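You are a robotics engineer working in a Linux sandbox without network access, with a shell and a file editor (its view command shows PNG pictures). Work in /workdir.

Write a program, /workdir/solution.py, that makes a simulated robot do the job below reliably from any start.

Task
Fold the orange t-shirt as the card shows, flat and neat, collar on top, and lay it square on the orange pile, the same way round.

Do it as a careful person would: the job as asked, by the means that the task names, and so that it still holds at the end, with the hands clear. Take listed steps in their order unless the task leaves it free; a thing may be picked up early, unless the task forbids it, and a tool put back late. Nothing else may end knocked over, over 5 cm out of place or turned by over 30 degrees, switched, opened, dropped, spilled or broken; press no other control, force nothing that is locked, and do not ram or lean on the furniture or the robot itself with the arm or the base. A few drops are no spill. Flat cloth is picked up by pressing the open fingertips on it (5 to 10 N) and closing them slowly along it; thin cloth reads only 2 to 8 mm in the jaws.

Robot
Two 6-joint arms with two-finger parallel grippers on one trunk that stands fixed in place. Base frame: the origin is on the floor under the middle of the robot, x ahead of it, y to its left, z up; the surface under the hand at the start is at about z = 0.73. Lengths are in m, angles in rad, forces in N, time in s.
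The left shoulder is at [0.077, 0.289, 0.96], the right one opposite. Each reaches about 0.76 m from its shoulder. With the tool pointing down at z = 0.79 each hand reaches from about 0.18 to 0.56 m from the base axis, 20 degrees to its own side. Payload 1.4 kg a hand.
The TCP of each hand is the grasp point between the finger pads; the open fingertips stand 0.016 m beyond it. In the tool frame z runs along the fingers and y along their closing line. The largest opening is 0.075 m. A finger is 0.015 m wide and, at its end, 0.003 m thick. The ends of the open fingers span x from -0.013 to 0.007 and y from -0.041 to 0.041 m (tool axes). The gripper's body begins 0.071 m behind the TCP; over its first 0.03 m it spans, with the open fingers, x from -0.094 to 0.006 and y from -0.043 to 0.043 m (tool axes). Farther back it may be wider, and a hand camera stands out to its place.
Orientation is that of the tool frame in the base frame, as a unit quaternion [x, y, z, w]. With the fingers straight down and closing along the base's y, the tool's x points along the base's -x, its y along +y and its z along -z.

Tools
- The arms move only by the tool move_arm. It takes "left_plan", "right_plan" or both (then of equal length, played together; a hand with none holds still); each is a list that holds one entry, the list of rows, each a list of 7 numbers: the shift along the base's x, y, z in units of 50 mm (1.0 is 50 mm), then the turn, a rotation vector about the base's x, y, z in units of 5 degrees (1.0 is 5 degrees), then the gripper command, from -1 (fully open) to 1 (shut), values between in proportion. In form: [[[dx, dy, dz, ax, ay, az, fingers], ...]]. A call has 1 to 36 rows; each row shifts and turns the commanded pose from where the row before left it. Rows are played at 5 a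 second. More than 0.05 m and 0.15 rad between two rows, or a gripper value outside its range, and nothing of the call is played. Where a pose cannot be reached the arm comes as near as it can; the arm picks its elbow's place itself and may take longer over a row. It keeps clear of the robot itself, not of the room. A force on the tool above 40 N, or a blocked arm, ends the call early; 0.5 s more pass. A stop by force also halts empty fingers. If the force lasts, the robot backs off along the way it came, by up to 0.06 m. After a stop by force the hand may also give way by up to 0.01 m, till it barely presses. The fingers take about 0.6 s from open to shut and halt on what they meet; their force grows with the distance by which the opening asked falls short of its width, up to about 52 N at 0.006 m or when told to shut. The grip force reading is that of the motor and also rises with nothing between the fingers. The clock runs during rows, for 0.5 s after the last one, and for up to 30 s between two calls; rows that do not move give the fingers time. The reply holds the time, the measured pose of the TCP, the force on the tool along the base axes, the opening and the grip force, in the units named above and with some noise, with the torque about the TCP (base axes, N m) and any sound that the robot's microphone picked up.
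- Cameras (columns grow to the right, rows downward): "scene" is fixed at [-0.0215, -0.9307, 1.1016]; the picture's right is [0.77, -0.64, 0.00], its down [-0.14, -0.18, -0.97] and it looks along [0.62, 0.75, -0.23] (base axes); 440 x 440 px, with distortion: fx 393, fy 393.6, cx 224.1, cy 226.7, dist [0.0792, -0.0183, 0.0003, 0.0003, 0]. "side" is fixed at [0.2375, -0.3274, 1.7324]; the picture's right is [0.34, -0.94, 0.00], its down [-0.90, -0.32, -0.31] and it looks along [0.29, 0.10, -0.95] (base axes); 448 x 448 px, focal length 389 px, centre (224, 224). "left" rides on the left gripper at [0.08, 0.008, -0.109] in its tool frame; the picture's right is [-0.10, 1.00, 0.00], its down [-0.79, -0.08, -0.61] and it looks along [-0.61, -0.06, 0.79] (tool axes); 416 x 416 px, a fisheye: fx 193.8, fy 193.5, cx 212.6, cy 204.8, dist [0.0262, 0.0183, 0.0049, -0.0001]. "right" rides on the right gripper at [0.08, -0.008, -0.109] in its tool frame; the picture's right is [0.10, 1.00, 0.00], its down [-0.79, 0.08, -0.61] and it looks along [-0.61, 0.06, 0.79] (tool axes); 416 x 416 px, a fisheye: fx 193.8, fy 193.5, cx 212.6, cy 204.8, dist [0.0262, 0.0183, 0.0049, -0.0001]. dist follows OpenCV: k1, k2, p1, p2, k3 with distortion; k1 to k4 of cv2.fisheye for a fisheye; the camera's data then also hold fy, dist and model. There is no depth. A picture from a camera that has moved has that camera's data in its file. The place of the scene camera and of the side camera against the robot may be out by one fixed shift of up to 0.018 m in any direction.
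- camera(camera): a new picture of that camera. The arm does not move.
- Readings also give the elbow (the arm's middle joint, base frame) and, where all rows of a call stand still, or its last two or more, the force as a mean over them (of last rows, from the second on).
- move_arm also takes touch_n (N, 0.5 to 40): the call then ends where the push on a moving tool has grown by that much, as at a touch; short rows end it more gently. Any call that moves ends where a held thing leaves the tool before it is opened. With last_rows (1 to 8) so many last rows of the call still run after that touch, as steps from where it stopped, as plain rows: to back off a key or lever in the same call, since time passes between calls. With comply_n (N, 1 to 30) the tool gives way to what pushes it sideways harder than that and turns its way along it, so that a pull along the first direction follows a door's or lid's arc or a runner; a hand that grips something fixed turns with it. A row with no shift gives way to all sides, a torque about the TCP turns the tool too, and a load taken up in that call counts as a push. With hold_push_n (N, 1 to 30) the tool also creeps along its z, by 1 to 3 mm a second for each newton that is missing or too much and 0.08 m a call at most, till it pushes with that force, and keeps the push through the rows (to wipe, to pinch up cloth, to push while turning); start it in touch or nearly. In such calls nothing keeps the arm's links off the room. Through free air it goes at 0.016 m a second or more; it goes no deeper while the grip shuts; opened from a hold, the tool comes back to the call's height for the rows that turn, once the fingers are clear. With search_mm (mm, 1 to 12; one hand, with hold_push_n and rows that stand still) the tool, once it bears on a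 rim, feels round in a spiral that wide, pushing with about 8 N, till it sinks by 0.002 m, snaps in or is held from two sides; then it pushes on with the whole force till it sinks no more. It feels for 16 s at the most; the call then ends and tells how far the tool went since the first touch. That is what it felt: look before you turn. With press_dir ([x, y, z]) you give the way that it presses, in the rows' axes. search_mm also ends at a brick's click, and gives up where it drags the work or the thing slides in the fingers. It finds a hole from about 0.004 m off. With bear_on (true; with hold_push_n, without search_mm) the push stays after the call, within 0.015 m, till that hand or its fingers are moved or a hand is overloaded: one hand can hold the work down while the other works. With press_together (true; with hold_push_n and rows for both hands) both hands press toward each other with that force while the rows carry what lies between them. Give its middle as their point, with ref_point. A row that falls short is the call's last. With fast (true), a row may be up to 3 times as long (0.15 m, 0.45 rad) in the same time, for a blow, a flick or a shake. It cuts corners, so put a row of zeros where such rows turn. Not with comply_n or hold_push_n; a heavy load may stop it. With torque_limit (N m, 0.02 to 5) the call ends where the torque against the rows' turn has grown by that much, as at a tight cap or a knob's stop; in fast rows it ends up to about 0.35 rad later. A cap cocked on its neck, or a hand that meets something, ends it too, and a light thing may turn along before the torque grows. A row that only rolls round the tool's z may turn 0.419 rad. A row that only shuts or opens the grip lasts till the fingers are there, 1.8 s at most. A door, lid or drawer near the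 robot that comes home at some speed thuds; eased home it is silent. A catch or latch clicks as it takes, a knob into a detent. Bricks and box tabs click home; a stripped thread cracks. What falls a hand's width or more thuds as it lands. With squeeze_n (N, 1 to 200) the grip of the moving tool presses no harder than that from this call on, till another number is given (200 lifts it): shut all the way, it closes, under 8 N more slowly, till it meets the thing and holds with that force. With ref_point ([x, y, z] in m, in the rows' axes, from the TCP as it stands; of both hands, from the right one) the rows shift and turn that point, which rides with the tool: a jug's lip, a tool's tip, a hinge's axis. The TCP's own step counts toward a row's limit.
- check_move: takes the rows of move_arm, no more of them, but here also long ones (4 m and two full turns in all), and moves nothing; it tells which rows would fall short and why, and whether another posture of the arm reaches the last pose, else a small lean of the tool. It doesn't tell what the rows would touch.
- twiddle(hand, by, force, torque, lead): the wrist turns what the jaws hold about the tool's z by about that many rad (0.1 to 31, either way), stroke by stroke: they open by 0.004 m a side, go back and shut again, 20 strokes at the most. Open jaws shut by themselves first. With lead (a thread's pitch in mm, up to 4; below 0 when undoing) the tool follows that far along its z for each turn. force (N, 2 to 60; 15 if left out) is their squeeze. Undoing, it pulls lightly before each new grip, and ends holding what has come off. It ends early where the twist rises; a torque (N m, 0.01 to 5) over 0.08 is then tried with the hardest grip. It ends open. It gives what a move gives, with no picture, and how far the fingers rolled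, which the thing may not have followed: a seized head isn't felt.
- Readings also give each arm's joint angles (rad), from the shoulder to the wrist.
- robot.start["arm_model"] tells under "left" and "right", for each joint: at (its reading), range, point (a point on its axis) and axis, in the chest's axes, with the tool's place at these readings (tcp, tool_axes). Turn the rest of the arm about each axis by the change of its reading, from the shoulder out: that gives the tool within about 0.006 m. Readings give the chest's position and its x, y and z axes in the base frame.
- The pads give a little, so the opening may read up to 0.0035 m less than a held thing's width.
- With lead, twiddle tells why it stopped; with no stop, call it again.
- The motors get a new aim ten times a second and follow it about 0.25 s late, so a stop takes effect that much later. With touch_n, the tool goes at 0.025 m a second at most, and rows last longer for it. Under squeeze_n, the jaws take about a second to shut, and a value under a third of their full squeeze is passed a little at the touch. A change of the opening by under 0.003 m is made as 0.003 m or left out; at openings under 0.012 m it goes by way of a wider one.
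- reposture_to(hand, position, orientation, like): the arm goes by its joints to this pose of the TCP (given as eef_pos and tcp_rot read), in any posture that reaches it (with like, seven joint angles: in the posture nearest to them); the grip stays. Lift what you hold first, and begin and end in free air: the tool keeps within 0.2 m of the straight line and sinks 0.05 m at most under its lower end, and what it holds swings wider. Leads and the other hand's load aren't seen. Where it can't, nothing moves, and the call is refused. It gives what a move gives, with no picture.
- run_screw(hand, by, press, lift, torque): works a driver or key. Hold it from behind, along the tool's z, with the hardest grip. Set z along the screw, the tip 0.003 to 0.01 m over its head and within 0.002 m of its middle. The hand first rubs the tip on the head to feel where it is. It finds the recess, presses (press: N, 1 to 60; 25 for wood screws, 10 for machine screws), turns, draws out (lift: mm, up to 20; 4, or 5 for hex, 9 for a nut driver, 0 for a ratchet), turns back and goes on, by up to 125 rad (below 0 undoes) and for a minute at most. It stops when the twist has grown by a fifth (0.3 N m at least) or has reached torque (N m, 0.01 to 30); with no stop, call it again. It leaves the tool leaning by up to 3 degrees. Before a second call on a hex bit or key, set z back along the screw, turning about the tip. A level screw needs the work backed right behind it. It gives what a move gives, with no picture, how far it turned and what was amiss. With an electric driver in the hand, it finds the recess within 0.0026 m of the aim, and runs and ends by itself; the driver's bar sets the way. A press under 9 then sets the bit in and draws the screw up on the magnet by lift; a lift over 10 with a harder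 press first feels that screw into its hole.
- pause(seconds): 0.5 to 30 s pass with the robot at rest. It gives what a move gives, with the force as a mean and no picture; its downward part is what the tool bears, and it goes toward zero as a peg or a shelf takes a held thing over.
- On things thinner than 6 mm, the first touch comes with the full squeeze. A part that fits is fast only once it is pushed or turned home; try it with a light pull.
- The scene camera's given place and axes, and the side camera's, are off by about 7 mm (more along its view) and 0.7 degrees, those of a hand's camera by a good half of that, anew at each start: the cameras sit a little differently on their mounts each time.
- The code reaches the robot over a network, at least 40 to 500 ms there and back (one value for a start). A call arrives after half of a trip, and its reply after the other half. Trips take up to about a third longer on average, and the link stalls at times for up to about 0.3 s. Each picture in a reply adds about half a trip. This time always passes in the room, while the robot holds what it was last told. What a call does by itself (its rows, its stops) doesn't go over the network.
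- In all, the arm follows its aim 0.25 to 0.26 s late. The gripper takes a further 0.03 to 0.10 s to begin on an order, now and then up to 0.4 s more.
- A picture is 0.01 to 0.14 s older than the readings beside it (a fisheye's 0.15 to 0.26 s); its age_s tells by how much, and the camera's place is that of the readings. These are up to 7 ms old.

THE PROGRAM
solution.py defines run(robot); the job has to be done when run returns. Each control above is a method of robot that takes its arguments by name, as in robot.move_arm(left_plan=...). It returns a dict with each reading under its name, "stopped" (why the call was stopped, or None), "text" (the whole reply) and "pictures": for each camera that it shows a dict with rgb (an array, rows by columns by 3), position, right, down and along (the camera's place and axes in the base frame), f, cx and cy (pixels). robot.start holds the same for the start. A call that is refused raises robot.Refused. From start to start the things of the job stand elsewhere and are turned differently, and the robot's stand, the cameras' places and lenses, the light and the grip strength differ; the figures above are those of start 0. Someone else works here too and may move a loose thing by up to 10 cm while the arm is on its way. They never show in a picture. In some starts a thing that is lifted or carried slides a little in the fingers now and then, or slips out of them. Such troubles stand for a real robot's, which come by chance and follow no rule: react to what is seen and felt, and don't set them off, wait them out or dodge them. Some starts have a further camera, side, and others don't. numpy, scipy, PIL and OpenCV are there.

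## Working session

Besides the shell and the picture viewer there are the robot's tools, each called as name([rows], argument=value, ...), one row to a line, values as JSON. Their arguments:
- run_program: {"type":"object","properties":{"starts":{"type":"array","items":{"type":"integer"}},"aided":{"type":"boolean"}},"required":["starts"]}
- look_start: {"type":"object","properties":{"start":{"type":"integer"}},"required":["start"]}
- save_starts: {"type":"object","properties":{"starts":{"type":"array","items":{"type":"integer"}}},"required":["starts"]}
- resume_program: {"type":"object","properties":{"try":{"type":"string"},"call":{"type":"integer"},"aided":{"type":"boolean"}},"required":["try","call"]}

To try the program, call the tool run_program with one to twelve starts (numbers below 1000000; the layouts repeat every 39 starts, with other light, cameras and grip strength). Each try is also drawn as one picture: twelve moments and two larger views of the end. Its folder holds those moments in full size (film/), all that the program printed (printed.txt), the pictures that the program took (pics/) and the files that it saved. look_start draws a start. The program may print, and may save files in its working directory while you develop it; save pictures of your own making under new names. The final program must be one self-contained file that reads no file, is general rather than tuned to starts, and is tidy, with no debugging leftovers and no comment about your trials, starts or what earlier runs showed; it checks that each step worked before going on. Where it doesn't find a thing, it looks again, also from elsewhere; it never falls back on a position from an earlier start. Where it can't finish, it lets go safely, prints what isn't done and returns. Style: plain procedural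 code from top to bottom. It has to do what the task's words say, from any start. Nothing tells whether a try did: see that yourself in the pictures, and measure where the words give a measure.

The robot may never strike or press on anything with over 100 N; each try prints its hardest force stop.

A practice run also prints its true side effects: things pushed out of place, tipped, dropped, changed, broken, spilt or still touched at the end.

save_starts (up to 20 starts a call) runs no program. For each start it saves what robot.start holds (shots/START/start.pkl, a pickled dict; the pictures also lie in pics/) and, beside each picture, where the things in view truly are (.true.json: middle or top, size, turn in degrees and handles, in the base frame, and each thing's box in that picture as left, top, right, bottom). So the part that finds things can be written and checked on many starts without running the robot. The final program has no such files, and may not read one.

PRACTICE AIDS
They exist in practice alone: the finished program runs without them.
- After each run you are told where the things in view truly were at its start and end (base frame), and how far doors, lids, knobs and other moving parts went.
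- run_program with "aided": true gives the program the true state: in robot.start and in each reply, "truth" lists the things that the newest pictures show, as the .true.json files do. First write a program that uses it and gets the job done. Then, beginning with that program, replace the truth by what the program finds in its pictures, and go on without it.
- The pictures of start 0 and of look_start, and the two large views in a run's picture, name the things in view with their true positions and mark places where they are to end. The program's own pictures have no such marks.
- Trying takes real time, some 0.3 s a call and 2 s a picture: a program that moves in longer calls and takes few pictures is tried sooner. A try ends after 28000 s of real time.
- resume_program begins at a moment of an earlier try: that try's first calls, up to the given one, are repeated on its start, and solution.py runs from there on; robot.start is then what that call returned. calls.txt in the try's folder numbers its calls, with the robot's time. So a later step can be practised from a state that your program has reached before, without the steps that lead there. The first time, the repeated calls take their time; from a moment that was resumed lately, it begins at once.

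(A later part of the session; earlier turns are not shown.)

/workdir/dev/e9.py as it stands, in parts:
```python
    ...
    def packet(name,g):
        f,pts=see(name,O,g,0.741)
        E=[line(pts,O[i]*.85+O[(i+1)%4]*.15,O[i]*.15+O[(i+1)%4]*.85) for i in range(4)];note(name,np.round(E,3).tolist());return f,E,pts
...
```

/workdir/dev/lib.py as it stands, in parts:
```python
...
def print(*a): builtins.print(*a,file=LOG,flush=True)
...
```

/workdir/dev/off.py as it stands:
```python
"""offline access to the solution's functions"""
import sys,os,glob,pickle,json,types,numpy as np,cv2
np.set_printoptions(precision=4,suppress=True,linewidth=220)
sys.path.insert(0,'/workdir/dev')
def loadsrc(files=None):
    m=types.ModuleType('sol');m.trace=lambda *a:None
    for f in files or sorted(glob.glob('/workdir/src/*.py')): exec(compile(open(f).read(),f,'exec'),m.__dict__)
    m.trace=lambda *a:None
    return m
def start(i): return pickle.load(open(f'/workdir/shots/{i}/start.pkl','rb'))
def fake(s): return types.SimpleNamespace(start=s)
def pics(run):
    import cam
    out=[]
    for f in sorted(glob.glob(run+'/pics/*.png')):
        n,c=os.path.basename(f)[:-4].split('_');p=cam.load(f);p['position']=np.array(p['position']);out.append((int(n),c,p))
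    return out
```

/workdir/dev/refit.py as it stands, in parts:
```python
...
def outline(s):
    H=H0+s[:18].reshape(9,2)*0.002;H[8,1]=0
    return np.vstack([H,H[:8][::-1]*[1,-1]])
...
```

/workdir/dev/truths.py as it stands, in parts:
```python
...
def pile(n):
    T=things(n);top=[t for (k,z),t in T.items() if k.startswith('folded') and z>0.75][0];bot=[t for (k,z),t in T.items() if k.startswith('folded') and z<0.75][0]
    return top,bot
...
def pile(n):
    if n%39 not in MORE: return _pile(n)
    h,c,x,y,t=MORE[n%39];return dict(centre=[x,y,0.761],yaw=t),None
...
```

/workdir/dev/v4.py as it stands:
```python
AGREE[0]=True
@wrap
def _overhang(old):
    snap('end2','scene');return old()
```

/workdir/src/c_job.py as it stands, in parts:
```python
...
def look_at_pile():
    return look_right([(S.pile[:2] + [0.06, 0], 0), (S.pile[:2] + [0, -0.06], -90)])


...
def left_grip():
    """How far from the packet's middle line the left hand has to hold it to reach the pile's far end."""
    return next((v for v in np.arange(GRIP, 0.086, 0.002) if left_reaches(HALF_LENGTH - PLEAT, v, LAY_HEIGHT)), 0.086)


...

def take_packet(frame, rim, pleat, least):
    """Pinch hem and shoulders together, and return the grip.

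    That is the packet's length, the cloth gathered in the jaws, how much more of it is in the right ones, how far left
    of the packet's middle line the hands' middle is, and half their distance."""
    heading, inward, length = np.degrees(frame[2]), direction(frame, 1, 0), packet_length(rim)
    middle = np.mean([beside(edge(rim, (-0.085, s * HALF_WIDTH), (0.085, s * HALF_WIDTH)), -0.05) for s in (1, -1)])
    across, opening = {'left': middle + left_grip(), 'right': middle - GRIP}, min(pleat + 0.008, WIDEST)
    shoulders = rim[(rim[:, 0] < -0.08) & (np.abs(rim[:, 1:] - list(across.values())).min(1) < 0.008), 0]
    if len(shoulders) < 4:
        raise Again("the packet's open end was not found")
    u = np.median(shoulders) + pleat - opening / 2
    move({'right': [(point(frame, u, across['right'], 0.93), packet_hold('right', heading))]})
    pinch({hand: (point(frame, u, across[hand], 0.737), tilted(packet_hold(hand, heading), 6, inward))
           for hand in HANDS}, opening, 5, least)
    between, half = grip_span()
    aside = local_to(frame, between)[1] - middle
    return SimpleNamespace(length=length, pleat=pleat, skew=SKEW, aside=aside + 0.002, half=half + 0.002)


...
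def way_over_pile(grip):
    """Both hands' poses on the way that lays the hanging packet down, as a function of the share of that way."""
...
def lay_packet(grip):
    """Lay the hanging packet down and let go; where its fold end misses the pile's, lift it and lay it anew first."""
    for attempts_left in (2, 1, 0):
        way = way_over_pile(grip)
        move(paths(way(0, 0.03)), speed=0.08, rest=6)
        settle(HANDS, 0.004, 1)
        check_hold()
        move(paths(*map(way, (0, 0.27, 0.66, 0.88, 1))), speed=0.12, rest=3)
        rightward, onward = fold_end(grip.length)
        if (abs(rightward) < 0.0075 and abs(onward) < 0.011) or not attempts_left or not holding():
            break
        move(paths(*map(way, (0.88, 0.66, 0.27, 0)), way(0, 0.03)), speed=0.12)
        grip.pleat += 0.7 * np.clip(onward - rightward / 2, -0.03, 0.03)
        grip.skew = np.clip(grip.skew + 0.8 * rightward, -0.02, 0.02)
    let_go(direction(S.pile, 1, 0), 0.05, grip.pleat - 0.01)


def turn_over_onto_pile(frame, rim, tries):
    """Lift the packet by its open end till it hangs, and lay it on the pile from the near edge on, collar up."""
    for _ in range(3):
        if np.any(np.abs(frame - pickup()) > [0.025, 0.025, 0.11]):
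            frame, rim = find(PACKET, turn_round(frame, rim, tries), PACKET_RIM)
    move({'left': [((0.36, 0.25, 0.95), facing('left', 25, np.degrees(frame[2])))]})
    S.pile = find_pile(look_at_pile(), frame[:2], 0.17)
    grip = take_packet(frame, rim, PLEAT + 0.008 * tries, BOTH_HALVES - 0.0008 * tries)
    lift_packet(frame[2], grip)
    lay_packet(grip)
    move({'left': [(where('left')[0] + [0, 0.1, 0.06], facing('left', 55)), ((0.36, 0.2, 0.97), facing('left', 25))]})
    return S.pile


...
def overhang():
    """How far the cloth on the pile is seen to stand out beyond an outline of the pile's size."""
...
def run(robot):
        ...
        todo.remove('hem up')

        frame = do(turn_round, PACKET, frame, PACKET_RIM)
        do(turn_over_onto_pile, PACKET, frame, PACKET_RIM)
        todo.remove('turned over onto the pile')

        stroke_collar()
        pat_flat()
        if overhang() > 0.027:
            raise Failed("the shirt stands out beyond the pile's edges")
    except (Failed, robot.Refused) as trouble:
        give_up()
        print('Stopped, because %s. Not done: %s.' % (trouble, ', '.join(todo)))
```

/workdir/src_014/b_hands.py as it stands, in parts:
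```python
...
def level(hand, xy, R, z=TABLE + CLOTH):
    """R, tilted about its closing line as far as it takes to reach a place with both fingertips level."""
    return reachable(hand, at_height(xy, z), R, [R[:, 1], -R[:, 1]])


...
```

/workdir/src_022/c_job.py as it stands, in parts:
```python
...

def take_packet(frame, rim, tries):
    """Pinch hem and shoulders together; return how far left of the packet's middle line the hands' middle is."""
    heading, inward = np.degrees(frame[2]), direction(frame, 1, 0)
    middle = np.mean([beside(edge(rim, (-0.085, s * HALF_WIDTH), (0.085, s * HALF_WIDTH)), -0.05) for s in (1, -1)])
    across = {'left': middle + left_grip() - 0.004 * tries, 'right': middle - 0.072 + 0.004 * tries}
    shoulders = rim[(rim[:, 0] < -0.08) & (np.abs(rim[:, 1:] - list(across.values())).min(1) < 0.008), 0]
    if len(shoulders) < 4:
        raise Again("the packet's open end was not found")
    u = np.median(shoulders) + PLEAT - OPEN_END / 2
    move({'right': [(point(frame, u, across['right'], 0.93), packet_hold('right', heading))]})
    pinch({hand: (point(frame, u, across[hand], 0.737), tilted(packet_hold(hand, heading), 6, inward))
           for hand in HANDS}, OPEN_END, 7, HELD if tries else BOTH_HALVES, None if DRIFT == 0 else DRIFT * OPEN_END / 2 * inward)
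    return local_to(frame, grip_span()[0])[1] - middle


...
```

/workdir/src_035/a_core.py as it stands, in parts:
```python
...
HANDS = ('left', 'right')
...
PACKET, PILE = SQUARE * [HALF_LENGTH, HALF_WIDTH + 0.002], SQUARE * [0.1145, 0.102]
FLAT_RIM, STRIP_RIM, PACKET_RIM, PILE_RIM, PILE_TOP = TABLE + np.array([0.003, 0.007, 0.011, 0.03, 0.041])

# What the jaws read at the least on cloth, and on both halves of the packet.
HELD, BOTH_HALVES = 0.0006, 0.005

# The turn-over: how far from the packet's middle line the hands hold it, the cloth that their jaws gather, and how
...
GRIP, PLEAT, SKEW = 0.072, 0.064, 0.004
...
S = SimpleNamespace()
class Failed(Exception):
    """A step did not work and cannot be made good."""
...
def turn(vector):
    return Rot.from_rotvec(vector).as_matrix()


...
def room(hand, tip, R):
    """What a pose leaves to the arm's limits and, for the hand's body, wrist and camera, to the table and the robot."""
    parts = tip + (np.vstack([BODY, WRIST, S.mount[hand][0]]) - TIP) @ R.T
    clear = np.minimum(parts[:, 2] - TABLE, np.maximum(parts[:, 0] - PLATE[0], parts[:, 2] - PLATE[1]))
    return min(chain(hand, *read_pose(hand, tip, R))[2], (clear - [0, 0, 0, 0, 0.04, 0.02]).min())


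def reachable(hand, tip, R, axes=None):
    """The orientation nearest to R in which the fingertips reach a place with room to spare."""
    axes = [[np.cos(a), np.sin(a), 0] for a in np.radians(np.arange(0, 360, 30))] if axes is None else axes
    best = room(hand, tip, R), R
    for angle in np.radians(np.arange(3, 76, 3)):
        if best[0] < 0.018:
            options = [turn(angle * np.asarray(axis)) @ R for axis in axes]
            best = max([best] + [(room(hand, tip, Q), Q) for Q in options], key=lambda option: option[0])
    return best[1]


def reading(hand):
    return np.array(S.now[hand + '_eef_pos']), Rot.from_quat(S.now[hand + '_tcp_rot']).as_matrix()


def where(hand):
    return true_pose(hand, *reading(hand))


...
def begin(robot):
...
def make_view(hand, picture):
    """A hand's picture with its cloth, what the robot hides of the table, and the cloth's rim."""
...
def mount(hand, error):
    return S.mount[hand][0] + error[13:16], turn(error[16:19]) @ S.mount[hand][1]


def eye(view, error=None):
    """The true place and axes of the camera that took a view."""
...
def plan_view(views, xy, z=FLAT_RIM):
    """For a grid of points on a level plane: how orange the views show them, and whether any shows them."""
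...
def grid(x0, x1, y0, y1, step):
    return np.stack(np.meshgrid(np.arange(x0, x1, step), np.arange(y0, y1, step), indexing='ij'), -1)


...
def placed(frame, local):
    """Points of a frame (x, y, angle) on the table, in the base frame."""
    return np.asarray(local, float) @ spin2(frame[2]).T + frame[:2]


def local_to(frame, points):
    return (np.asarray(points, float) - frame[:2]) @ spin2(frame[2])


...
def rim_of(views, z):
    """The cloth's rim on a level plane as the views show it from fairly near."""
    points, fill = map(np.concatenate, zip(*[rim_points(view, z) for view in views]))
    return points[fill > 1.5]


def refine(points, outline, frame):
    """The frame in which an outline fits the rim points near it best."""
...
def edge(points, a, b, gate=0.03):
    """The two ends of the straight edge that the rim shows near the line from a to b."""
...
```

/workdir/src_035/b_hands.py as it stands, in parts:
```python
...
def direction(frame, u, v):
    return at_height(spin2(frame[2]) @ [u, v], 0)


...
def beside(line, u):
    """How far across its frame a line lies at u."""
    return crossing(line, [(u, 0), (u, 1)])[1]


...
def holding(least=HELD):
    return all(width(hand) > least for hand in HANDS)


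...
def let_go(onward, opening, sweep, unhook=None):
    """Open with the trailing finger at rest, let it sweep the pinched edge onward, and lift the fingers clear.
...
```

```bash
cd /workdir; cat > dev/letgo.py <<'EOF'
import sys;sys.path.insert(0,'/workdir/dev')
from off import *
import re
def load(run,n):
    d=f'/workdir/runs/{run}_start{n}'
    m=loadsrc();m.begin(fake(start(0)));st=pickle.load(open(d+'/state.pkl','rb'))
    for k,v in st.items(): setattr(m.S,k,v)
    L=open(d+'/log.txt').read().split('\n');R=pickle.load(open(d+'/rec.pkl','rb'))
    T=[i for i,l in enumerate(L) if l.startswith('  t=')];k=max(i for i,l in enumerate(L) if l.startswith('MID'));j=sum(t<k for t in T)-1
    return m,R,j
if __name__=='__main__':
  for a in sys.argv[1:]:
    m,R,j=load(*a.split(':'));S=m.S;S.aim,S.now=R[j]
    grip=m.SimpleNamespace(length=0.245,pleat=0.064,skew=0.004,aside=0.002+(m.left_grip()-m.GRIP)/2,half=(m.left_grip()+m.GRIP)/2-0.003)
    way=m.way_over_pile(grip)
    for h in m.HANDS:
        S.opening[h]=0;t,Q=way(1)[h][:2];S.goal[h]=(t,m.reachable(h,t,Q),0,0)
    def show(h,t,Q):
        cam=t+Q@(S.mount[h][0]-m.TIP);b=t+(m.BODY-m.TIP)@Q.T;b=b[b[:,2].argmin()];tips=t+(m.OPEN_TIPS*[1,0.64,1]-m.TIP)@Q.T
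        f=lambda p:np.round(1e3*np.r_[m.local_to(S.pile,p[:2]),p[2]-m.PILE_TOP]).astype(int)
        print('  ',f(t),'lean %.0f bearing %.0f'%(np.degrees(np.arccos(-Q[2,2])),np.degrees(np.arctan2(Q[1,2],Q[0,2])-S.pile[2])),'room %.3f'%m.room(h,t,Q),'cam',f(cam),'body',f(b),'tips',f(tips[0]),f(tips[1]))
    print(a,S.pile,'time',R[j+1][1]['time']-R[j][1]['time']);print(' was');show('left',*m.where('left'));show('left',*S.goal['left'][:2]);print(' plan')
    def mv(ways,**k):
        Q=S.goal['left'][1]
        for w in ways['left']:
            Q=m.reachable('left',w[0],w[1] if len(w)>1 else Q);show('left',w[0],Q)
    m.move=mv;m.let_go(m.direction(S.pile,1,0),0.05,0.054);S.now=R[j+1][1];print(' end');show('left',*m.where('left'))
EOF
python3 dev/letgo.py 039:469 028:283 034:274 039:491 039:489 039:485
```

```text
039:469 [ 0.35   -0.4527  0.3375] time 8.300000000000011
 was
   [63 69 32] lean 75 bearing -94 room 0.018 cam [ 29 209   1] body [100 162  26] tips [41 67 46] [80 72 14]
   [66 71 23] lean 75 bearing -94 room 0.017 cam [ 29 211  -4] body [101 165  16] tips [45 69 38] [82 75  4]
 plan
   [72 72 17] lean 73 bearing -94 room 0.014 cam [ 36 213  -7] body [108 166  14] tips [51 69 31] [89 77 -1]
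   [78 73 11] lean 71 bearing -93 room 0.012 cam [ 43 215  -9] body [114 167  13] tips [57 70 24] [96 78 -6]
   [84 74  6] lean 72 bearing -69 room 0.009 cam [ 79 220 -12] body [ 17 150  11] tips [64 72 -9] [106  79  16]
   [138  74   6] lean 71 bearing -71 room 0.007 cam [131 220 -14] body [ 72 150  16] tips [116  71  -7] [161  79  14]
   [138  74  14] lean 72 bearing -72 room 0.010 cam [131 219 -11] body [ 73 150  24] tips [116  71   2] [162  80  21]
   [138  74  36] lean 77 bearing -71 room 0.019 cam [133 216  -1] body [ 72 151  36] tips [116  70  23] [161  80  44]
   [138  74  66] lean 77 bearing -71 room 0.022 cam [133 216  29] body [ 72 151  66] tips [116  70  53] [161  80  74]
 end
   [141  74  59] lean 79 bearing -70 room 0.022 cam [138 216  19] body [ 75 150  52] tips [121  70  44] [164  80  68]
028:283 [ 0.3807 -0.4496  0.2907] time 8.199999999999989
 was
   [50 64 38] lean 73 bearing -78 room 0.013 cam [ 44 207   2] body [ -9 144  53] tips [26 61 30] [75 68 40]
   [66 71 23] lean 71 bearing -81 room 0.011 cam [ 46 214 -10] body [ 94 164  48] tips [40 68 21] [90 76 19]
 plan
   [74 73 23] lean 71 bearing -81 room 0.011 cam [ 55 215 -10] body [103 166  48] tips [49 69 21] [99 78 19]
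   [83 74 22] lean 70 bearing -79 room 0.010 cam [ 67 218  -9] body [ 24 152  47] tips [58 71 18] [107  79  21]
   [90 75 22] lean 70 bearing -78 room 0.010 cam [ 76 219  -8] body [ 30 153  45] tips [66 72 16] [115  81  22]
   [144  82  22] lean 73 bearing -76 room 0.007 cam [133 225 -14] body [ 82 160  37] tips [120  79  14] [168  88  24]
   [144  82  30] lean 75 bearing -75 room 0.011 cam [135 225  -8] body [ 81 160  40] tips [120  79  21] [168  88  33]
   [144  82  52] lean 81 bearing -75 room 0.020 cam [136 220  -1] body [ 81 161  53] tips [121  78  43] [168  88  55]
   [144  82  82] lean 81 bearing -75 room 0.022 cam [136 220  29] body [ 81 161  83] tips [121  78  73] [168  88  85]
 end
   [141  75  89] lean 85 bearing -71 room 0.020 cam [147 214  40] body [ 79 152  71] tips [122  70  73] [163  81 101]
034:274 [ 0.3474 -0.4521  0.3371] time 6.199999999999989
 was
   [62 63 32] lean 73 bearing -90 room 0.015 cam [ 37 204   0] body [100 156  39] tips [38 61 39] [83 67 19]
   [66 71 23] lean 75 bearing -94 room 0.018 cam [ 29 211  -3] body [101 165  16] tips [45 69 38] [82 75  4]
 plan
   [72 72 17] lean 73 bearing -94 room 0.015 cam [ 36 212  -5] body [108 166  14] tips [51 69 31] [89 77 -1]
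   [78 73 11] lean 72 bearing -94 room 0.013 cam [ 42 214  -8] body [114 167   9] tips [58 70 26] [95 78 -7]
   [84 74  6] lean 74 bearing -96 room 0.010 cam [ 45 214 -11] body [119 168  -1] tips [65 71 23] [ 98  79 -14]
   [138  74   6] lean 67 bearing -76 room 0.004 cam [116 218 -14] body [ 76 148  36] tips [113  70   2] [162  81   5]
   [138  74  14] lean 70 bearing -76 room 0.009 cam [117 217 -12] body [ 75 149  39] tips [113  70   9] [162  81  14]
   [138  74  36] lean 75 bearing -75 room 0.018 cam [120 214  -3] body [ 74 150  51] tips [114  69  30] [162  81  37]
   [138  74  66] lean 75 bearing -75 room 0.022 cam [120 214  27] body [ 74 150  81] tips [114  69  60] [162  81  67]
 end
   [142  73  64] lean 77 bearing -74 room 0.023 cam [134 213  23] body [ 78 151  68] tips [119  69  54] [166  79  69]
039:491 [ 0.3594 -0.464   0.115 ] time 5.399999999999977
 was
   [53 63 37] lean 75 bearing -71 room 0.006 cam [ 17 200  -7] body [-16 134  56] tips [29 56 33] [76 72 35]
   [65 73 23] lean 74 bearing -75 room 0.006 cam [ 14 206 -15] body [ 80 172  35] tips [42 65 27] [87 82 14]
 plan
   [73 76 21] lean 72 bearing -72 room 0.005 cam [ 28 211 -16] body [ 86 174  41] tips [49 68 21] [96 85 15]
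   [81 79 18] lean 72 bearing -70 room 0.004 cam [ 39 215 -17] body [ 11 146  44] tips [57 71 16] [105  88  16]
   [88 81 17] lean 72 bearing -68 room 0.003 cam [ 49 219 -17] body [ 16 148  38] tips [65 74 11] [112  91  16]
   [140 102  17] lean 72 bearing -64 room 0.002 cam [107 242 -12] body [ 64 167  29] tips [118  95   6] [163 111  22]
   [140 102  25] lean 77 bearing -62 room 0.009 cam [112 242 -12] body [ 63 167  24] tips [119  95  11] [161 111  33]
   [140 102  47] lean 82 bearing -63 room 0.017 cam [111 237  -4] body [ 63 167  40] tips [119  93  34] [162 112  54]
   [140 102  77] lean 82 bearing -63 room 0.020 cam [111 237  26] body [ 63 167  70] tips [119  93  64] [162 112  84]
 end
   [137 104  69] lean 83 bearing -63 room 0.023 cam [112 241  19] body [ 61 169  59] tips [117  96  55] [159 114  78]
039:489 [ 0.3562 -0.4629  0.1865] time 6.100000000000023
 was
   [56 67 34] lean 74 bearing -70 room 0.005 cam [ 19 204  -6] body [-14 137  54] tips [32 60 31] [79 76 32]
   [66 73 23] lean 74 bearing -69 room 0.005 cam [ 27 210 -16] body [ -6 141  44] tips [42 65 19] [89 82 21]
 plan
   [74 76 23] lean 75 bearing -78 room 0.007 cam [ 16 206 -14] body [ 89 175  24] tips [51 69 32] [93 84  9]
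   [82 79 24] lean 75 bearing -78 room 0.007 cam [ 24 209 -14] body [ 98 178  25] tips [59 72 33] [101  87  10]
   [89 82 24] lean 74 bearing -68 room 0.007 cam [ 52 219 -14] body [ 16 149  43] tips [65 74 19] [112  91  24]
   [142  95  24] lean 75 bearing -68 room 0.004 cam [107 232 -17] body [ 68 163  38] tips [119  88  18] [165 105  25]
   [142  95  32] lean 77 bearing -67 room 0.008 cam [109 232 -12] body [ 68 163  42] tips [119  87  25] [165 105  34]
   [142  95  54] lean 83 bearing -67 room 0.016 cam [111 227  -5] body [ 68 163  55] tips [119  87  47] [165 105  56]
   [142  95  84] lean 83 bearing -67 room 0.019 cam [111 227  25] body [ 68 163  85] tips [119  87  77] [165 105  86]
 end
   [133  97  70] lean 81 bearing -67 room 0.021 cam [102 230  16] body [ 59 165  73] tips [110  89  63] [156 107  72]
039:485 [ 0.3129 -0.4365 -0.0381] time 5.199999999999989
 was
   [63 61 34] lean 70 bearing -64 room 0.015 cam [ -2 189   4] body [ 61 159  57] tips [40 50 33] [84 74 28]
   [66 71 23] lean 69 bearing -59 room 0.018 cam [  1 200  -2] body [-16 123  51] tips [43 59 19] [87 85 22]
 plan
   [73 75 23] lean 69 bearing -59 room 0.019 cam [  8 205  -2] body [ -8 128  51] tips [51 64 19] [94 89 22]
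   [81 80 24] lean 69 bearing -59 room 0.019 cam [ 16 209  -1] body [ -1 132  52] tips [58 68 20] [102  93  22]
   [87 83 24] lean 69 bearing -59 room 0.019 cam [ 23 213  -1] body [  6 136  52] tips [65 72 20] [108  97  23]
   [141  83  24] lean 77 bearing -55 room 0.005 cam [ 85 213 -16] body [ 55 136  30] tips [121  72  14] [162  97  29]
   [141  83  32] lean 80 bearing -54 room 0.008 cam [ 90 213 -13] body [ 55 136  30] tips [122  72  20] [162  97  39]
   [141  83  54] lean 84 bearing -55 room 0.016 cam [ 86 206  -4] body [ 55 135  51] tips [121  71  46] [162  98  57]
   [141  83  84] lean 84 bearing -55 room 0.018 cam [ 86 206  26] body [ 55 135  81] tips [121  71  76] [162  98  87]
 end
   [141  87  65] lean 81 bearing -55 room 0.017 cam [ 87 214  15] body [ 55 139  64] tips [122  75  55] [162 101  70]
```

```bash
cd /workdir; grep -n "reachable(" src/*.py; cp -r src src_039; python3 - <<'EOF'
import re
p='/workdir/src/a_core.py';s=open(p).read()
old=s[s.index('def reachable('):s.index('def reading(')]
new='''def reachable(hand, tip, R):
    """The orientation nearest to R in which the fingertips reach a place with room to spare.

    A hand that lies nearly level is not rolled, for that would dip one of its fingers."""
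    plane = R if R[2, 2] > -0.47 else np.eye(3)
    axes = [plane @ [np.cos(a), np.sin(a), 0] for a in np.radians(np.arange(0, 360, 30))]
    best = room(hand, tip, R), R
    for angle in np.radians(np.arange(3, 76, 3)):
        if best[0] < 0.018:
            options = [turn(angle * axis) @ R for axis in axes]
            best = max([best] + [(room(hand, tip, Q), Q) for Q in options], key=lambda option: option[0])
    return best[1]


'''
open(p,'w').write(s.replace(old,new))
EOF
python3 dev/letgo.py 039:469 028:283 039:491 039:489 039:485
```

```text
src/a_core.py:162:def reachable(hand, tip, R, axes=None):
src/a_core.py:271:            S.goal[hand] = tip, reachable(hand, tip, R), opening, push
src/b_hands.py:187:            if room(hand, end, reachable(hand, end, R)) > 0.002:
039:469 [ 0.35   -0.4527  0.3375] time 8.300000000000011
 was
   [63 69 32] lean 75 bearing -94 room 0.018 cam [ 29 209   1] body [100 162  26] tips [41 67 46] [80 72 14]
   [66 71 23] lean 69 bearing -83 room 0.017 cam [ 56 215  -4] body [ 98 162  52] tips [40 69 21] [90 75 20]
 plan
   [74 72 23] lean 69 bearing -83 room 0.017 cam [ 64 216  -4] body [107 163  52] tips [49 70 21] [99 76 20]
   [83 73 23] lean 69 bearing -80 room 0.016 cam [ 67 217  -4] body [ 26 150  52] tips [58 70 20] [107  79  20]
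   [90 74 23] lean 69 bearing -80 room 0.016 cam [ 74 218  -5] body [ 33 151  52] tips [65 71 20] [115  80  20]
   [144  74  23] lean 71 bearing -77 room 0.010 cam [123 216  -8] body [ 83 150  49] tips [120  70  19] [169  81  20]
   [144  74  31] lean 73 bearing -76 room 0.014 cam [120 214  -7] body [ 81 149  53] tips [120  69  27] [169  81  28]
   [144  74  53] lean 76 bearing -76 room 0.022 cam [121 212   8] body [ 81 150  70] tips [120  69  49] [169  81  50]
   [144  74  83] lean 76 bearing -76 room 0.023 cam [121 212  38] body [ 81 150 100] tips [120  69  79] [169  81  80]
 end
   [141  74  59] lean 79 bearing -70 room 0.022 cam [138 216  19] body [ 75 150  52] tips [121  70  44] [164  80  68]
028:283 [ 0.3807 -0.4496  0.2907] time 8.199999999999989
 was
   [50 64 38] lean 73 bearing -78 room 0.013 cam [ 44 207   2] body [ -9 144  53] tips [26 61 30] [75 68 40]
   [66 71 23] lean 71 bearing -77 room 0.011 cam [ 42 213  -9] body [  4 146  50] tips [41 67 20] [90 77 21]
 plan
   [74 73 23] lean 71 bearing -77 room 0.011 cam [ 51 215  -9] body [ 13 148  50] tips [49 68 20] [98 79 21]
   [83 75 23] lean 71 bearing -77 room 0.011 cam [ 59 217  -9] body [ 21 150  50] tips [58 70 20] [107  81  21]
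   [90 76 23] lean 71 bearing -77 room 0.011 cam [ 67 219  -9] body [ 29 152  50] tips [65 72 20] [114  83  21]
   [144  76  23] lean 74 bearing -72 room 0.003 cam [110 215 -16] body [ 76 147  44] tips [120  70  19] [168  85  22]
   [144  76  31] lean 76 bearing -74 room 0.006 cam [114 214 -15] body [ 77 150  49] tips [120  70  28] [168  84  29]
   [144  76  53] lean 82 bearing -71 room 0.016 cam [110 208  -5] body [ 74 148  62] tips [120  69  49] [168  85  52]
   [144  76  83] lean 85 bearing -71 room 0.021 cam [111 205  18] body [ 74 148  87] tips [120  69  79] [168  85  82]
 end
   [141  75  89] lean 85 bearing -71 room 0.020 cam [147 214  40] body [ 79 152  71] tips [122  70  73] [163  81 101]
039:491 [ 0.3594 -0.464   0.115 ] time 5.399999999999977
 was
   [53 63 37] lean 75 bearing -71 room 0.006 cam [ 17 200  -7] body [-16 134  56] tips [29 56 33] [76 72 35]
   [65 73 23] lean 74 bearing -67 room 0.005 cam [ 18 207 -16] body [ -8 138  45] tips [42 64 20] [88 83 20]
 plan
   [74 76 23] lean 72 bearing -70 room 0.005 cam [ 31 213 -12] body [  3 144  48] tips [50 69 20] [97 86 20]
   [82 80 23] lean 72 bearing -70 room 0.005 cam [ 39 216 -12] body [ 11 147  49] tips [58 72 20] [105  89  20]
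   [89 83 23] lean 72 bearing -70 room 0.005 cam [ 46 219 -12] body [ 18 150  49] tips [65 75 20] [112  92  20]
   [140 103  23] lean 74 bearing -67 room 0.005 cam [ 93 237 -16] body [ 66 168  46] tips [116  94  20] [163 113  21]
   [140 103  31] lean 75 bearing -65 room 0.009 cam [ 88 234 -12] body [ 63 165  51] tips [117  93  28] [162 114  29]
   [140 103  53] lean 80 bearing -62 room 0.018 cam [ 84 228  -2] body [ 59 162  64] tips [118  92  49] [162 115  51]
   [140 103  83] lean 80 bearing -62 room 0.019 cam [ 84 228  28] body [ 59 162  94] tips [118  92  79] [162 115  81]
 end
   [137 104  69] lean 83 bearing -63 room 0.023 cam [112 241  19] body [ 61 169  59] tips [117  96  55] [159 114  78]
039:489 [ 0.3562 -0.4629  0.1865] time 6.100000000000023
 was
   [56 67 34] lean 74 bearing -70 room 0.005 cam [ 19 204  -6] body [-14 137  54] tips [32 60 31] [79 76 32]
   [66 73 23] lean 74 bearing -73 room 0.005 cam [ 30 211 -16] body [ 80 170  45] tips [41 66 20] [89 81 20]
 plan
   [74 76 23] lean 73 bearing -70 room 0.005 cam [ 33 212 -16] body [  3 143  46] tips [50 68 20] [97 85 20]
   [82 78 23] lean 74 bearing -66 room 0.005 cam [ 35 212 -16] body [  8 142  45] tips [59 69 19] [105  89  20]
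   [89 81 23] lean 74 bearing -66 room 0.005 cam [ 42 214 -16] body [ 15 144  45] tips [66 71 19] [112  91  20]
   [141 101  23] lean 72 bearing -69 room 0.005 cam [ 98 238 -13] body [ 69 167  48] tips [117  93  20] [164 111  20]
   [141 101  31] lean 75 bearing -68 room 0.010 cam [ 96 235 -11] body [ 67 167  51] tips [117  92  28] [164 111  28]
   [141 101  53] lean 80 bearing -71 room 0.019 cam [103 233  -2] body [151 200  66] tips [117  93  50] [164 110  50]
   [141 101  83] lean 80 bearing -71 room 0.021 cam [103 233  28] body [151 200  96] tips [117  93  80] [164 110  80]
 end
   [133  97  70] lean 81 bearing -67 room 0.021 cam [102 230  16] body [ 59 165  73] tips [110  89  63] [156 107  72]
039:485 [ 0.3129 -0.4365 -0.0381] time 5.199999999999989
 was
   [63 61 34] lean 70 bearing -64 room 0.015 cam [ -2 189   4] body [ 61 159  57] tips [40 50 33] [84 74 28]
   [66 71 23] lean 69 bearing -60 room 0.018 cam [  0 200  -3] body [-15 124  53] tips [43 59 20] [87 85 20]
 plan
   [73 75 23] lean 69 bearing -57 room 0.018 cam [  2 201  -3] body [-10 124  52] tips [51 63 20] [94 90 21]
   [81 80 23] lean 69 bearing -57 room 0.018 cam [  9 205  -3] body [ -3 128  52] tips [59 67 20] [101  94  21]
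   [87 84 23] lean 69 bearing -57 room 0.018 cam [ 16 209  -3] body [  4 132  52] tips [65 71 20] [108  98  21]
   [141  84  23] lean 75 bearing -57 room 0.003 cam [ 72 206 -18] body [ 57 135  43] tips [120  71  20] [162  98  21]
   [141  84  31] lean 76 bearing -60 room 0.006 cam [ 77 208 -14] body [ 59 139  49] tips [119  71  28] [163  97  28]
   [141  84  53] lean 82 bearing -60 room 0.015 cam [ 80 203  -6] body [ 58 140  62] tips [119  71  50] [163  97  50]
   [141  84  83] lean 85 bearing -60 room 0.020 cam [ 82 201  17] body [ 58 140  87] tips [119  71  80] [163  96  80]
 end
   [141  87  65] lean 81 bearing -55 room 0.017 cam [ 87 214  15] body [ 55 139  64] tips [122  75  55] [162 101  70]
```

```bash
cd /workdir; diff src_035/c_job.py src/c_job.py; cat dev/ovr.py; cat > dev/ovr2.py <<'EOF'
import sys;sys.path.insert(0,'/workdir/dev')
from replay import *
for d in sorted(glob.glob(f'/workdir/runs/{sys.argv[1]}_start*')):
    m=loadsrc();m.begin(fake(start(0)));st=pickle.load(open(d+'/state.pkl','rb'))
    for k,v in st.items(): setattr(m.S,k,v)
    F=[f for f in sorted(glob.glob(d+'/pics/*right.png'))][-2:];V=[m.make_view('right',load(f)) for f in F]
    m.look_at_pile=lambda:V;a=m.overhang();r=m.refine;m.refine=lambda p,o,f:f;print(d[-3:],'refit %.4f fixed %.4f'%(a,m.overhang()),np.round(1e3*(r(m.rim_of(V,m.PILE_TOP+.005),m.PILE,m.S.pile)-m.S.pile)))
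EOF
python3 dev/ovr2.py 039
```

```text
217c217
<     return -PILE[0, 1] - side, fold + length / 2 + 0.002
---
>     return -HALF_WIDTH - 0.0035 - side, fold + length / 2 + 0.002
269c269
<         if (rightward < 0.009 and abs(onward) < 0.011) or not attempts_left or not holding():
---
>         if (abs(rightward) < 0.0075 and abs(onward) < 0.011) or not attempts_left or not holding():
273c273
<         grip.skew = np.clip(grip.skew + 0.6 * rightward, -0.02, 0.02)
---
>         grip.skew = np.clip(grip.skew + 0.8 * rightward, -0.02, 0.02)
311,313c311,313
<     """How far the cloth on the pile is seen to stand out beyond the pile's outline."""
<     local = grid(-0.22, 0.22, -0.22, 0.22, 0.004)
<     cloth, seen = plan_view(look_at_pile(), placed(S.pile, local), PILE_TOP + 0.005)
---
>     """How far the cloth on the pile is seen to stand out beyond an outline of the pile's size."""
>     views, local, z = look_at_pile(), grid(-0.22, 0.22, -0.22, 0.22, 0.004), PILE_TOP + 0.005
>     cloth, seen = plan_view(views, placed(refine(rim_of(views, z), PILE, S.pile), local), z)
"""ovr.py RUN n:x,y,turn ... : replay the pile estimate and the overhang of a clean run"""
import sys;sys.path.insert(0,'/workdir/dev')
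from replay import *
ims=[]
for a in sys.argv[2:]:
    n,p=a.split(':');x,y,t=map(float,p.split(','));fr=np.array([x,y,np.radians(t+90)])
    m,F,view,mis=setup(f'/workdir/runs/{sys.argv[1]}_start{n}')
    k=max(i for i,f in enumerate(F) if f.endswith('left.png'))   # hover at the packet
    V=[view(f) for f in F[k-2:k]];m.look_right=lambda more:[]
    est=m.find_pile(V,np.array([0.41,fr[1]+0.33]),0.17);m.S.pile=est
    V=[view(f) for f in F[-2:]];m.look_at_pile=lambda:V
    o=m.overhang();m.S.pile=fr;o2=m.overhang();m.S.pile=est
    print(n,'est-true',np.round(m.local_to(fr,est[:2])*1e3,1),'deg %.1f'%np.degrees(est[2]-fr[2]),'overhang %.4f  in true frame %.4f'%(o,o2),'mids',len(F)-k-4)
    local=m.grid(-0.22,0.22,-0.22,0.22,0.004);c,seen=m.plan_view(V,m.placed(est,local),m.PILE_TOP+0.005)
    out=m.outline_distance(m.PILE,local.reshape(-1,2)).reshape(seen.shape)
    im=np.dstack([seen*80,(c>0.5)*200,(np.abs(out-0.027)<0.002)*255+(np.abs(out)<0.002)*255]).astype(np.uint8)[::-1,::-1]
    ims.append(cv2.resize(im,None,fx=2.5,fy=2.5,interpolation=cv2.INTER_NEAREST))
while len(ims)%6 and len(ims)>6: ims.append(ims[0]*0)
cv2.imwrite('/tmp/b.png',np.vstack([np.hstack(ims[i:i+6]) for i in range(0,len(ims),6)]))
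469 refit 0.0255 fixed 0.0375 [  2.  11. -87.]
471 refit 0.0135 fixed 0.0100 [ 1.  2. 48.]
479 refit 0.0095 fixed 0.0175 [ 2. -1. 66.]
480 refit 0.0141 fixed 0.0175 [-5.  6. 27.]
482 refit 0.0175 fixed 0.0215 [ 9. -2. 42.]
485 refit 0.0175 fixed 0.0175 [ 5.  0. 53.]
488 refit 0.0135 fixed 0.0215 [ -5.  -2. -21.]
489 refit 0.0215 fixed 0.0175 [ 2.  7. 78.]
491 refit 0.0135 fixed 0.0215 [9. 9. 3.]
493 refit 0.0135 fixed 0.0135 [-4. -1. 87.]
498 refit 0.0135 fixed 0.0135 [-2. -1. 16.]
499 refit 0.0215 fixed 0.0135 [ 4. -4. 57.]
```

```bash
cd /workdir; cat dev/fin.py | head -40; python3 - <<'EOF'
import glob,re,numpy as np
R=[]
for run in('034','039'):
  for d in sorted(glob.glob(f'/workdir/runs/{run}_start*')):
    t=P=None
    for l in open(d+'/log.txt'):
        if l.startswith('   truth') and "'end2'" in l: t=eval(l[8:])
        if l.startswith('   pile end2'): P=l
    if not t: continue
    x=np.array(re.findall(r'-?\d+\.\d+',P),float);a=np.radians(x[3]+90);c,s=np.cos(a),np.sin(a)
    q=np.array(t['corners'])[:,:2]-x[:2];q=1e3*np.stack([q[:,0]*c+q[:,1]*s,-q[:,0]*s+q[:,1]*c],-1)
    u,v=np.sort(q[:,0]),np.sort(q[:,1]);R.append([u[:2].mean(),u[2:].mean(),v[:2].mean(),v[2:].mean(),u[2:].mean()-u[:2].mean(),v[2:].mean()-v[:2].mean(),1e3*(t['top_z']-0.771)])
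    print(d[-12:],np.round(R[-1]),np.round(q).astype(int).tolist())
print(np.mean(R,0).round(1),np.std(R,0).round(1));print(t)
EOF
```

```text
"""fin.py RUN [snap]: final corners in the pile's frame, sorted: fold left/right, far left/right"""
import sys;sys.path.insert(0,'/workdir/dev')
from tl import *
def quad(t,fr):
    C=np.array(local(fr,t['corners'],0.771));return [C[np.argmax(C[:,0]*a+C[:,1]*b)] for a,b in((-1,1),(-1,-1),(1,1),(1,-1))]
if __name__=='__main__':
  for run in sys.argv[1].split(','):
    for d in order.runs(run):
        n=int(d.split('start')[1]);T=load(d);tp=truths.pile(n)[0];p0=np.r_[tp['centre'][:2],np.radians(tp['yaw']+90)]
        log=open(d+'/log.txt').read();w=re.findall(r"PINCH turn_over_onto_pile \['(.*)', '(.*)'\]",log)
        for k in sys.argv[2:] or ['end2']:
            t=T.get(k)
            if not t: print(n,var(d),'-');continue
            fr=t.get('pile',p0);q=quad(t,fr);nk=local(fr,t['neck'],0.771)[0];own=np.array(local(fr,t['own_corners'],0.771))
            print('%3d %-5s fold u %4d %4d v %4d %4d | far u %4d %4d v %4d %4d | neck %4d %3d %3d | top %2d | hem u %4d %4d z %3d | yaw %3d'%(n,k,q[0][0],q[1][0],q[0][1],q[1][1],q[2][0],q[3][0],q[2][1],q[3][1],*nk,round(t['top_z']*1000-771),own[0,0],own[1,0],own[:,2].min(),np.degrees(p0[2])),*( ['%.1f'%(1000*float(x)) for x in w[-1]] if w else []),'A%d'%log.count('AGAIN'),'S%d'%log.count('\nSTOP'),var(d))
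034_start273 [-124.  100. -109.   88.  224.  198.   29.] [[-121, -107], [96, -111], [104, 87], [-127, 90]]
034_start274 [-121.   92.  -96.   89.  214.  185.   31.] [[-129, -94], [95, -98], [89, 92], [-114, 86]]
034_start276 [-127.   93. -101.  100.  220.  201.   31.] [[90, -106], [96, 93], [-123, 107], [-131, -97]]
034_start281 [-131.   94. -101.   95.  225.  197.   29.] [[-129, -107], [98, -96], [90, 98], [-133, 92]]
034_start284 [-111.  111.  -96.   99.  223.  195.   29.] [[-117, -99], [105, -93], [117, 90], [-106, 108]]
034_start285 [-119.   92. -101.  102.  211.  202.   30.] [[-123, -103], [87, -99], [97, 98], [-115, 105]]
034_start289 [-120.   99.  -95.  103.  219.  198.   29.] [[-120, -101], [106, -88], [93, 106], [-119, 101]]
034_start292 [-118.  103. -104.   92.  221.  197.   27.] [[-116, -107], [99, -101], [106, 89], [-120, 96]]
034_start374 [-108.  105. -106.  100.  214.  206.   29.] [[-118, -101], [102, -111], [108, 96], [-98, 105]]
034_start380 [-112.   96. -100.  101.  208.  200.   28.] [[101, -92], [92, 101], [-115, 101], [-109, -107]]
034_start381 [-121.   99. -102.  101.  220.  203.   28.] [[100, -105], [98, 97], [-115, 105], [-126, -99]]
034_start382 [-124.   97. -105.  104.  221.  210.   27.] [[95, -111], [99, 99], [-122, 110], [-127, -100]]
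039_start469 [-119.  101.  -92.  106.  221.  198.   26.] [[-120, -100], [105, -84], [98, 111], [-119, 101]]
039_start471 [-122.   97. -107.   99.  219.  206.   27.] [[103, -102], [90, 99], [-125, 98], [-120, -113]]
039_start479 [-111.  106. -106.  100.  217.  206.   30.] [[-107, -111], [107, -102], [105, 104], [-114, 96]]
039_start480 [-131.   92. -101.  103.  223.  205.   31.] [[-129, -110], [96, -93], [89, 103], [-132, 104]]
039_start482 [-105.  126. -113.   78.  231.  191.   37.] [[-90, -129], [126, -98], [125, 97], [-120, 59]]
039_start485 [-120.  103. -102.   94.  223.  196.   29.] [[-122, -105], [114, -98], [92, 98], [-119, 91]]
039_start488 [-137.   94. -101.   95.  231.  196.   26.] [[94, -102], [95, 88], [-132, 101], [-142, -101]]
039_start489 [-124.   99.  -91.  107.  224.  198.   28.] [[-130, -99], [106, -83], [93, 109], [-119, 106]]
039_start491 [-114.  100.  -98.  105.  214.  203.   29.] [[-123, -96], [97, -99], [103, 108], [-106, 103]]
039_start493 [-130.   92.  -99.   92.  221.  191.   30.] [[-125, -109], [102, -89], [81, 104], [-135, 81]]
039_start498 [-109.   98. -103.   98.  207.  201.   34.] [[90, -106], [105, 100], [-106, 96], [-113, -99]]
039_start499 [-126.  103. -105.  100.  228.  205.   29.] [[107, -104], [98, 97], [-121, 103], [-131, -107]]
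[-120.2   99.7 -101.5   98.1  219.9  199.5   29.3] [7.9 7.3 5.2 6.5 6.1 5.6 2.4]
{'centre': [0.316, -0.404, 0.781], 'corners': [[0.416, -0.529, 0.775], [0.449, -0.331, 0.78], [0.236, -0.279, 0.776], [0.183, -0.482, 0.777]], 'top_z': 0.8, 'own_corners': [[0.418, -0.392, 0.785], [0.394, -0.448, 0.781], [0.369, -0.36, 0.79], [0.347, -0.443, 0.783]], 'lies_open': 0.29, 'neck': [0.441, -0.434, 0.773], 'snap': 'end2'}
```

```bash
cd /workdir; python3 - <<'EOF'
p='/workdir/src/c_job.py';s=open(p).read()
def rep(a,b):
    global s
    assert s.count(a)==1,a
    s=s.replace(a,b)
rep('''def take_packet(frame, rim, pleat, least):
    """Pinch hem and shoulders together, and return the grip.
''','''def take_packet(frame, rim, tries):
    """Pinch hem and shoulders together, the deeper the longer the packet is, and return the grip.
''')
rep('''    middle = np.mean([beside(edge(rim, (-0.085''','''    pleat = PLEAT + min(np.clip(length - 0.245, 0, 0.011) + 0.008 * tries, 0.02)
    middle = np.mean([beside(edge(rim, (-0.085''')
rep("for hand in HANDS}, opening, 5, least)","for hand in HANDS}, opening, 5, WELL_HELD - 0.001 * tries)")
rep("    grip = take_packet(frame, rim, PLEAT + 0.008 * tries, BOTH_HALVES - 0.0008 * tries)\n","    grip = take_packet(frame, rim, tries)\n")
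rep('''or not attempts_left or not holding():''','''or not attempts_left or not holding(BOTH_HALVES):''')
rep('''    let_go(direction(S.pile, 1, 0), 0.05, grip.pleat - 0.01)
''','''    S.kept_whole = holding(BOTH_HALVES)
    let_go(direction(S.pile, 1, 0), 0.05, grip.pleat - 0.01)
''')
rep('''    """How far the cloth on the pile is seen to stand out beyond an outline of the pile's size."""
    views, local, z = look_at_pile(), grid(-0.22, 0.22, -0.22, 0.22, 0.004), PILE_TOP + 0.005
    cloth, seen = plan_view(views, placed(refine(rim_of(views, z), PILE, S.pile), local), z)
''','''    """How far the cloth on the pile is seen to stand out beyond the pile's outline."""
    local = grid(-0.22, 0.22, -0.22, 0.22, 0.004)
    cloth, seen = plan_view(look_at_pile(), placed(S.pile, local), PILE_TOP + 0.005)
''')
rep('''        if overhang() > 0.027:
''','''        if not S.kept_whole:
            raise Failed('a part of the shirt slipped out of the fingers on the way to the pile')
        if overhang() > 0.027:
''')
open(p,'w').write(s)
p='/workdir/src/a_core.py';s=open(p).read()
rep('''# What the jaws read at the least on cloth, and on both halves of the packet.
HELD, BOTH_HALVES = 0.0006, 0.005
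''','''# What the jaws read at the least on cloth, on both halves of the packet, and on enough of both to carry it.
HELD, BOTH_HALVES, WELL_HELD = 0.0006, 0.0037, 0.0057
''')
open(p,'w').write(s)
EOF
awk 'length>120{print FILENAME": "FNR}' src/*.py; cat dev/mock.py | head -70; bash dev/build.sh v4.py; python3 dev/mock.py 1 10 2>&1 | tail -20
```

```text
"""dry run of solution.py on an ideal robot: prints the room to limits for each call"""
import sys;sys.path.insert(0,'/workdir/dev')
from off import *
import gap as GAP
from scipy.spatial.transform import Rotation as Rot
class Mock:
    class Refused(Exception): pass
    def __init__(s,m,n):
        s.m=m;s.start=start(n);s.r=dict(s.start);s.aim={h:(np.array(s.r[h+'_eef_pos']),Rot.from_quat(s.r[h+'_tcp_rot']).as_matrix()) for h in m.HANDS};s.n=0
    def move_arm(s,fast=False,**k):
        m=s.m;s.r=dict(s.r,stopped=None,text='');out=[]
        A=dict(s.aim);gm=(9,)
        for i in range(len(list(k.values())[0][0])):
            for h in m.HANDS:
                if h+'_plan' in k: r=k[h+'_plan'][0][i];A[h]=A[h][0]+np.array(r[:3])*.05,m.turn(np.radians(r[3:6])*5)@A[h][1]
            g=GAP.gap(m,A);g=(g[0]-(0.04 if 'fore' in g or 'upper' in g else 0),)+g[1:];gm=min(gm,g)
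        if gm[0]<0.02: out.append('GAP %.3f %s %s t=%.0f'%(*gm,s.r['time']))
        for h in m.HANDS:
            if h+'_plan' not in k: continue
            rows=k[h+'_plan'][0];p,R=s.aim[h];rm=9;cz=9;pl=9
            for r in rows:
                assert np.linalg.norm(r[:3])<=1+2*fast and np.linalg.norm(r[3:6])*5<=8.59*(1+2*fast)
                p=p+np.array(r[:3])*.05;R=m.turn(np.radians(r[3:6])*5)@R;rm=min(rm,m.chain(h,p,R)[2])
                c=p+R@[0.08,0,-0.109];cz=min(cz,c[2])
                if c[2]<0.91: pl=min(pl,c[0])
            s.aim[h]=p,R;s.r[h+'_eef_pos']=p;s.r[h+'_tcp_rot']=Rot.from_matrix(R).as_quat();s.r[h+'_finger_force']=50;s.r[h+'_grip_width']=max(0.0045,(1-rows[-1][6])/2*.075)
            if rm<0.003 or cz<0.765 or pl<0.185: out.append('%s to %s room %.3f camz %.3f camx %.3f'%(h,m.S.goal[h][0],rm,cz,pl))
        s.r['time']+=0.2*len(rows)+0.8;s.n+=1;assert len(rows)<=36
        if out: print('  call',s.n,getattr(m,'STAGE',[''])[0],*out)
        return s.r
    def camera(s,camera): return s.start
    def pause(s,seconds): s.r['time']+=seconds;return s.r
def dry(n):
    os.makedirs('/tmp/dry_start%d'%n,exist_ok=True);os.chdir('/tmp/dry_start%d'%n)
    m=types.ModuleType('sol');exec(compile(open('/workdir/solution.py').read(),'solution.py','exec'),m.__dict__)
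    import truths;hx,cy=truths.shirt(n);fr=np.array([hx,cy,0]);m.survey=lambda:(fr,[]);m.DRY=True;tp=truths.pile(n)[0];pile=np.r_[tp['centre'][:2],np.radians(tp['yaw']+90)];P=[pile]
    m.take=lambda *a:[];m.find_pile=lambda *a:P[0];m.agreement=lambda *a:1;m.overhang=lambda:0;m.fold_end=lambda *a:(0,0)
    old_slide=m.slide
    def slide(frame,middle,stops,spots,z,*a,**k):
        out=old_slide(frame,middle,stops,spots,z,*a,**k)
        if z==m.PILE_TOP:
            a0=m.placed(frame,middle);d=np.array(stops[0][:2])-a0;d*=1-0.006/np.linalg.norm(d);r=a0-frame[:2];c2=0.088**2
            w=(r[0]*d[1]-r[1]*d[0])/(c2+r@r);P[0]=np.r_[frame[:2]+d-w*np.array([-r[1],r[0]]),frame[2]+w];print('  pile ->',P[0],'shift %.3f turn %.1f'%(np.linalg.norm(P[0][:2]-pile[:2]),np.degrees(P[0][2]-pile[2])))
        return out
    m.slide=slide
    def find(outline,guess,z):
        m.look(m.placed(guess,(outline.min(0)+outline.max(0))/2));m.S.expected=outline,guess,z
        return guess,np.vstack([np.linspace(a,b,40) for a,b in zip(outline,np.roll(outline,-1,0))])
    m.find=find
    r=Mock(m,n%39 if n%39<20 else 0);print('start',n,fr,pile);m.run(r);print('  time %.0f calls %d'%(r.r['time'],r.n))
if __name__=='__main__':
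    for n in sys.argv[1:]: dry(int(n))
start 1 [ 0.174 -0.05   0.   ] [ 0.351  -0.454   0.3665]
  call 49 turn_round left to [0.6539 0.067  0.74  ] room 0.033 camz 0.746 camx 0.644
  call 50 turn_round left to [0.3426 0.0012 0.74  ] room 0.021 camz 0.756 camx 0.280
  call 115 turn_over_onto_pile GAP -0.028 rail upper t=281
  call 116 turn_over_onto_pile GAP -0.022 rail upper t=288
  call 117 turn_over_onto_pile GAP -0.020 rail upper t=290
  call 118 turn_over_onto_pile GAP -0.023 rail upper t=291
  time 350 calls 128
start 10 [ 0.224 -0.1    0.   ] [ 0.381  -0.475   0.1396]
  call 32 turn_collar_away right to [ 0.661  -0.0592  0.736 ] room 0.018 camz 0.765 camx 0.445
  pile -> [ 0.3799 -0.4621  0.2491] shift 0.013 turn 6.3
  pile -> [ 0.3788 -0.4478  0.3517] shift 0.027 turn 12.2
  call 67 turn_round left to [0.6539 0.067  0.74  ] room 0.033 camz 0.746 camx 0.644
  call 68 turn_round left to [0.3426 0.0012 0.74  ] room 0.022 camz 0.756 camx 0.280
  call 133 turn_over_onto_pile GAP -0.004 rail upper t=318
  call 134 turn_over_onto_pile GAP 0.001 rail upper t=325
  call 135 turn_over_onto_pile GAP 0.003 rail upper t=328
  call 136 turn_over_onto_pile GAP 0.003 rail upper t=329
  call 137 turn_over_onto_pile left to [ 0.4745 -0.2975  0.854 ] room 0.021 camz 0.764 camx 0.321
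  time 387 calls 146
```

```bash
cd /workdir
cp solution.py /tmp/new.py; cat src_039/*.py dev/harness.py dev/v4.py > solution.py; python3 dev/mock.py 1 2>&1 | tail -6; cp /tmp/new.py solution.py
```

```text
  call 49 turn_round left to [0.6539 0.067  0.74  ] room 0.033 camz 0.746 camx 0.644
  call 50 turn_round left to [0.3426 0.0012 0.74  ] room 0.021 camz 0.756 camx 0.280
  call 96 turn_over_onto_pile GAP -0.030 rail upper t=236
  call 97 turn_over_onto_pile GAP -0.020 rail upper t=243
  call 98 turn_over_onto_pile GAP -0.021 rail upper t=246
  time 304 calls 108
```

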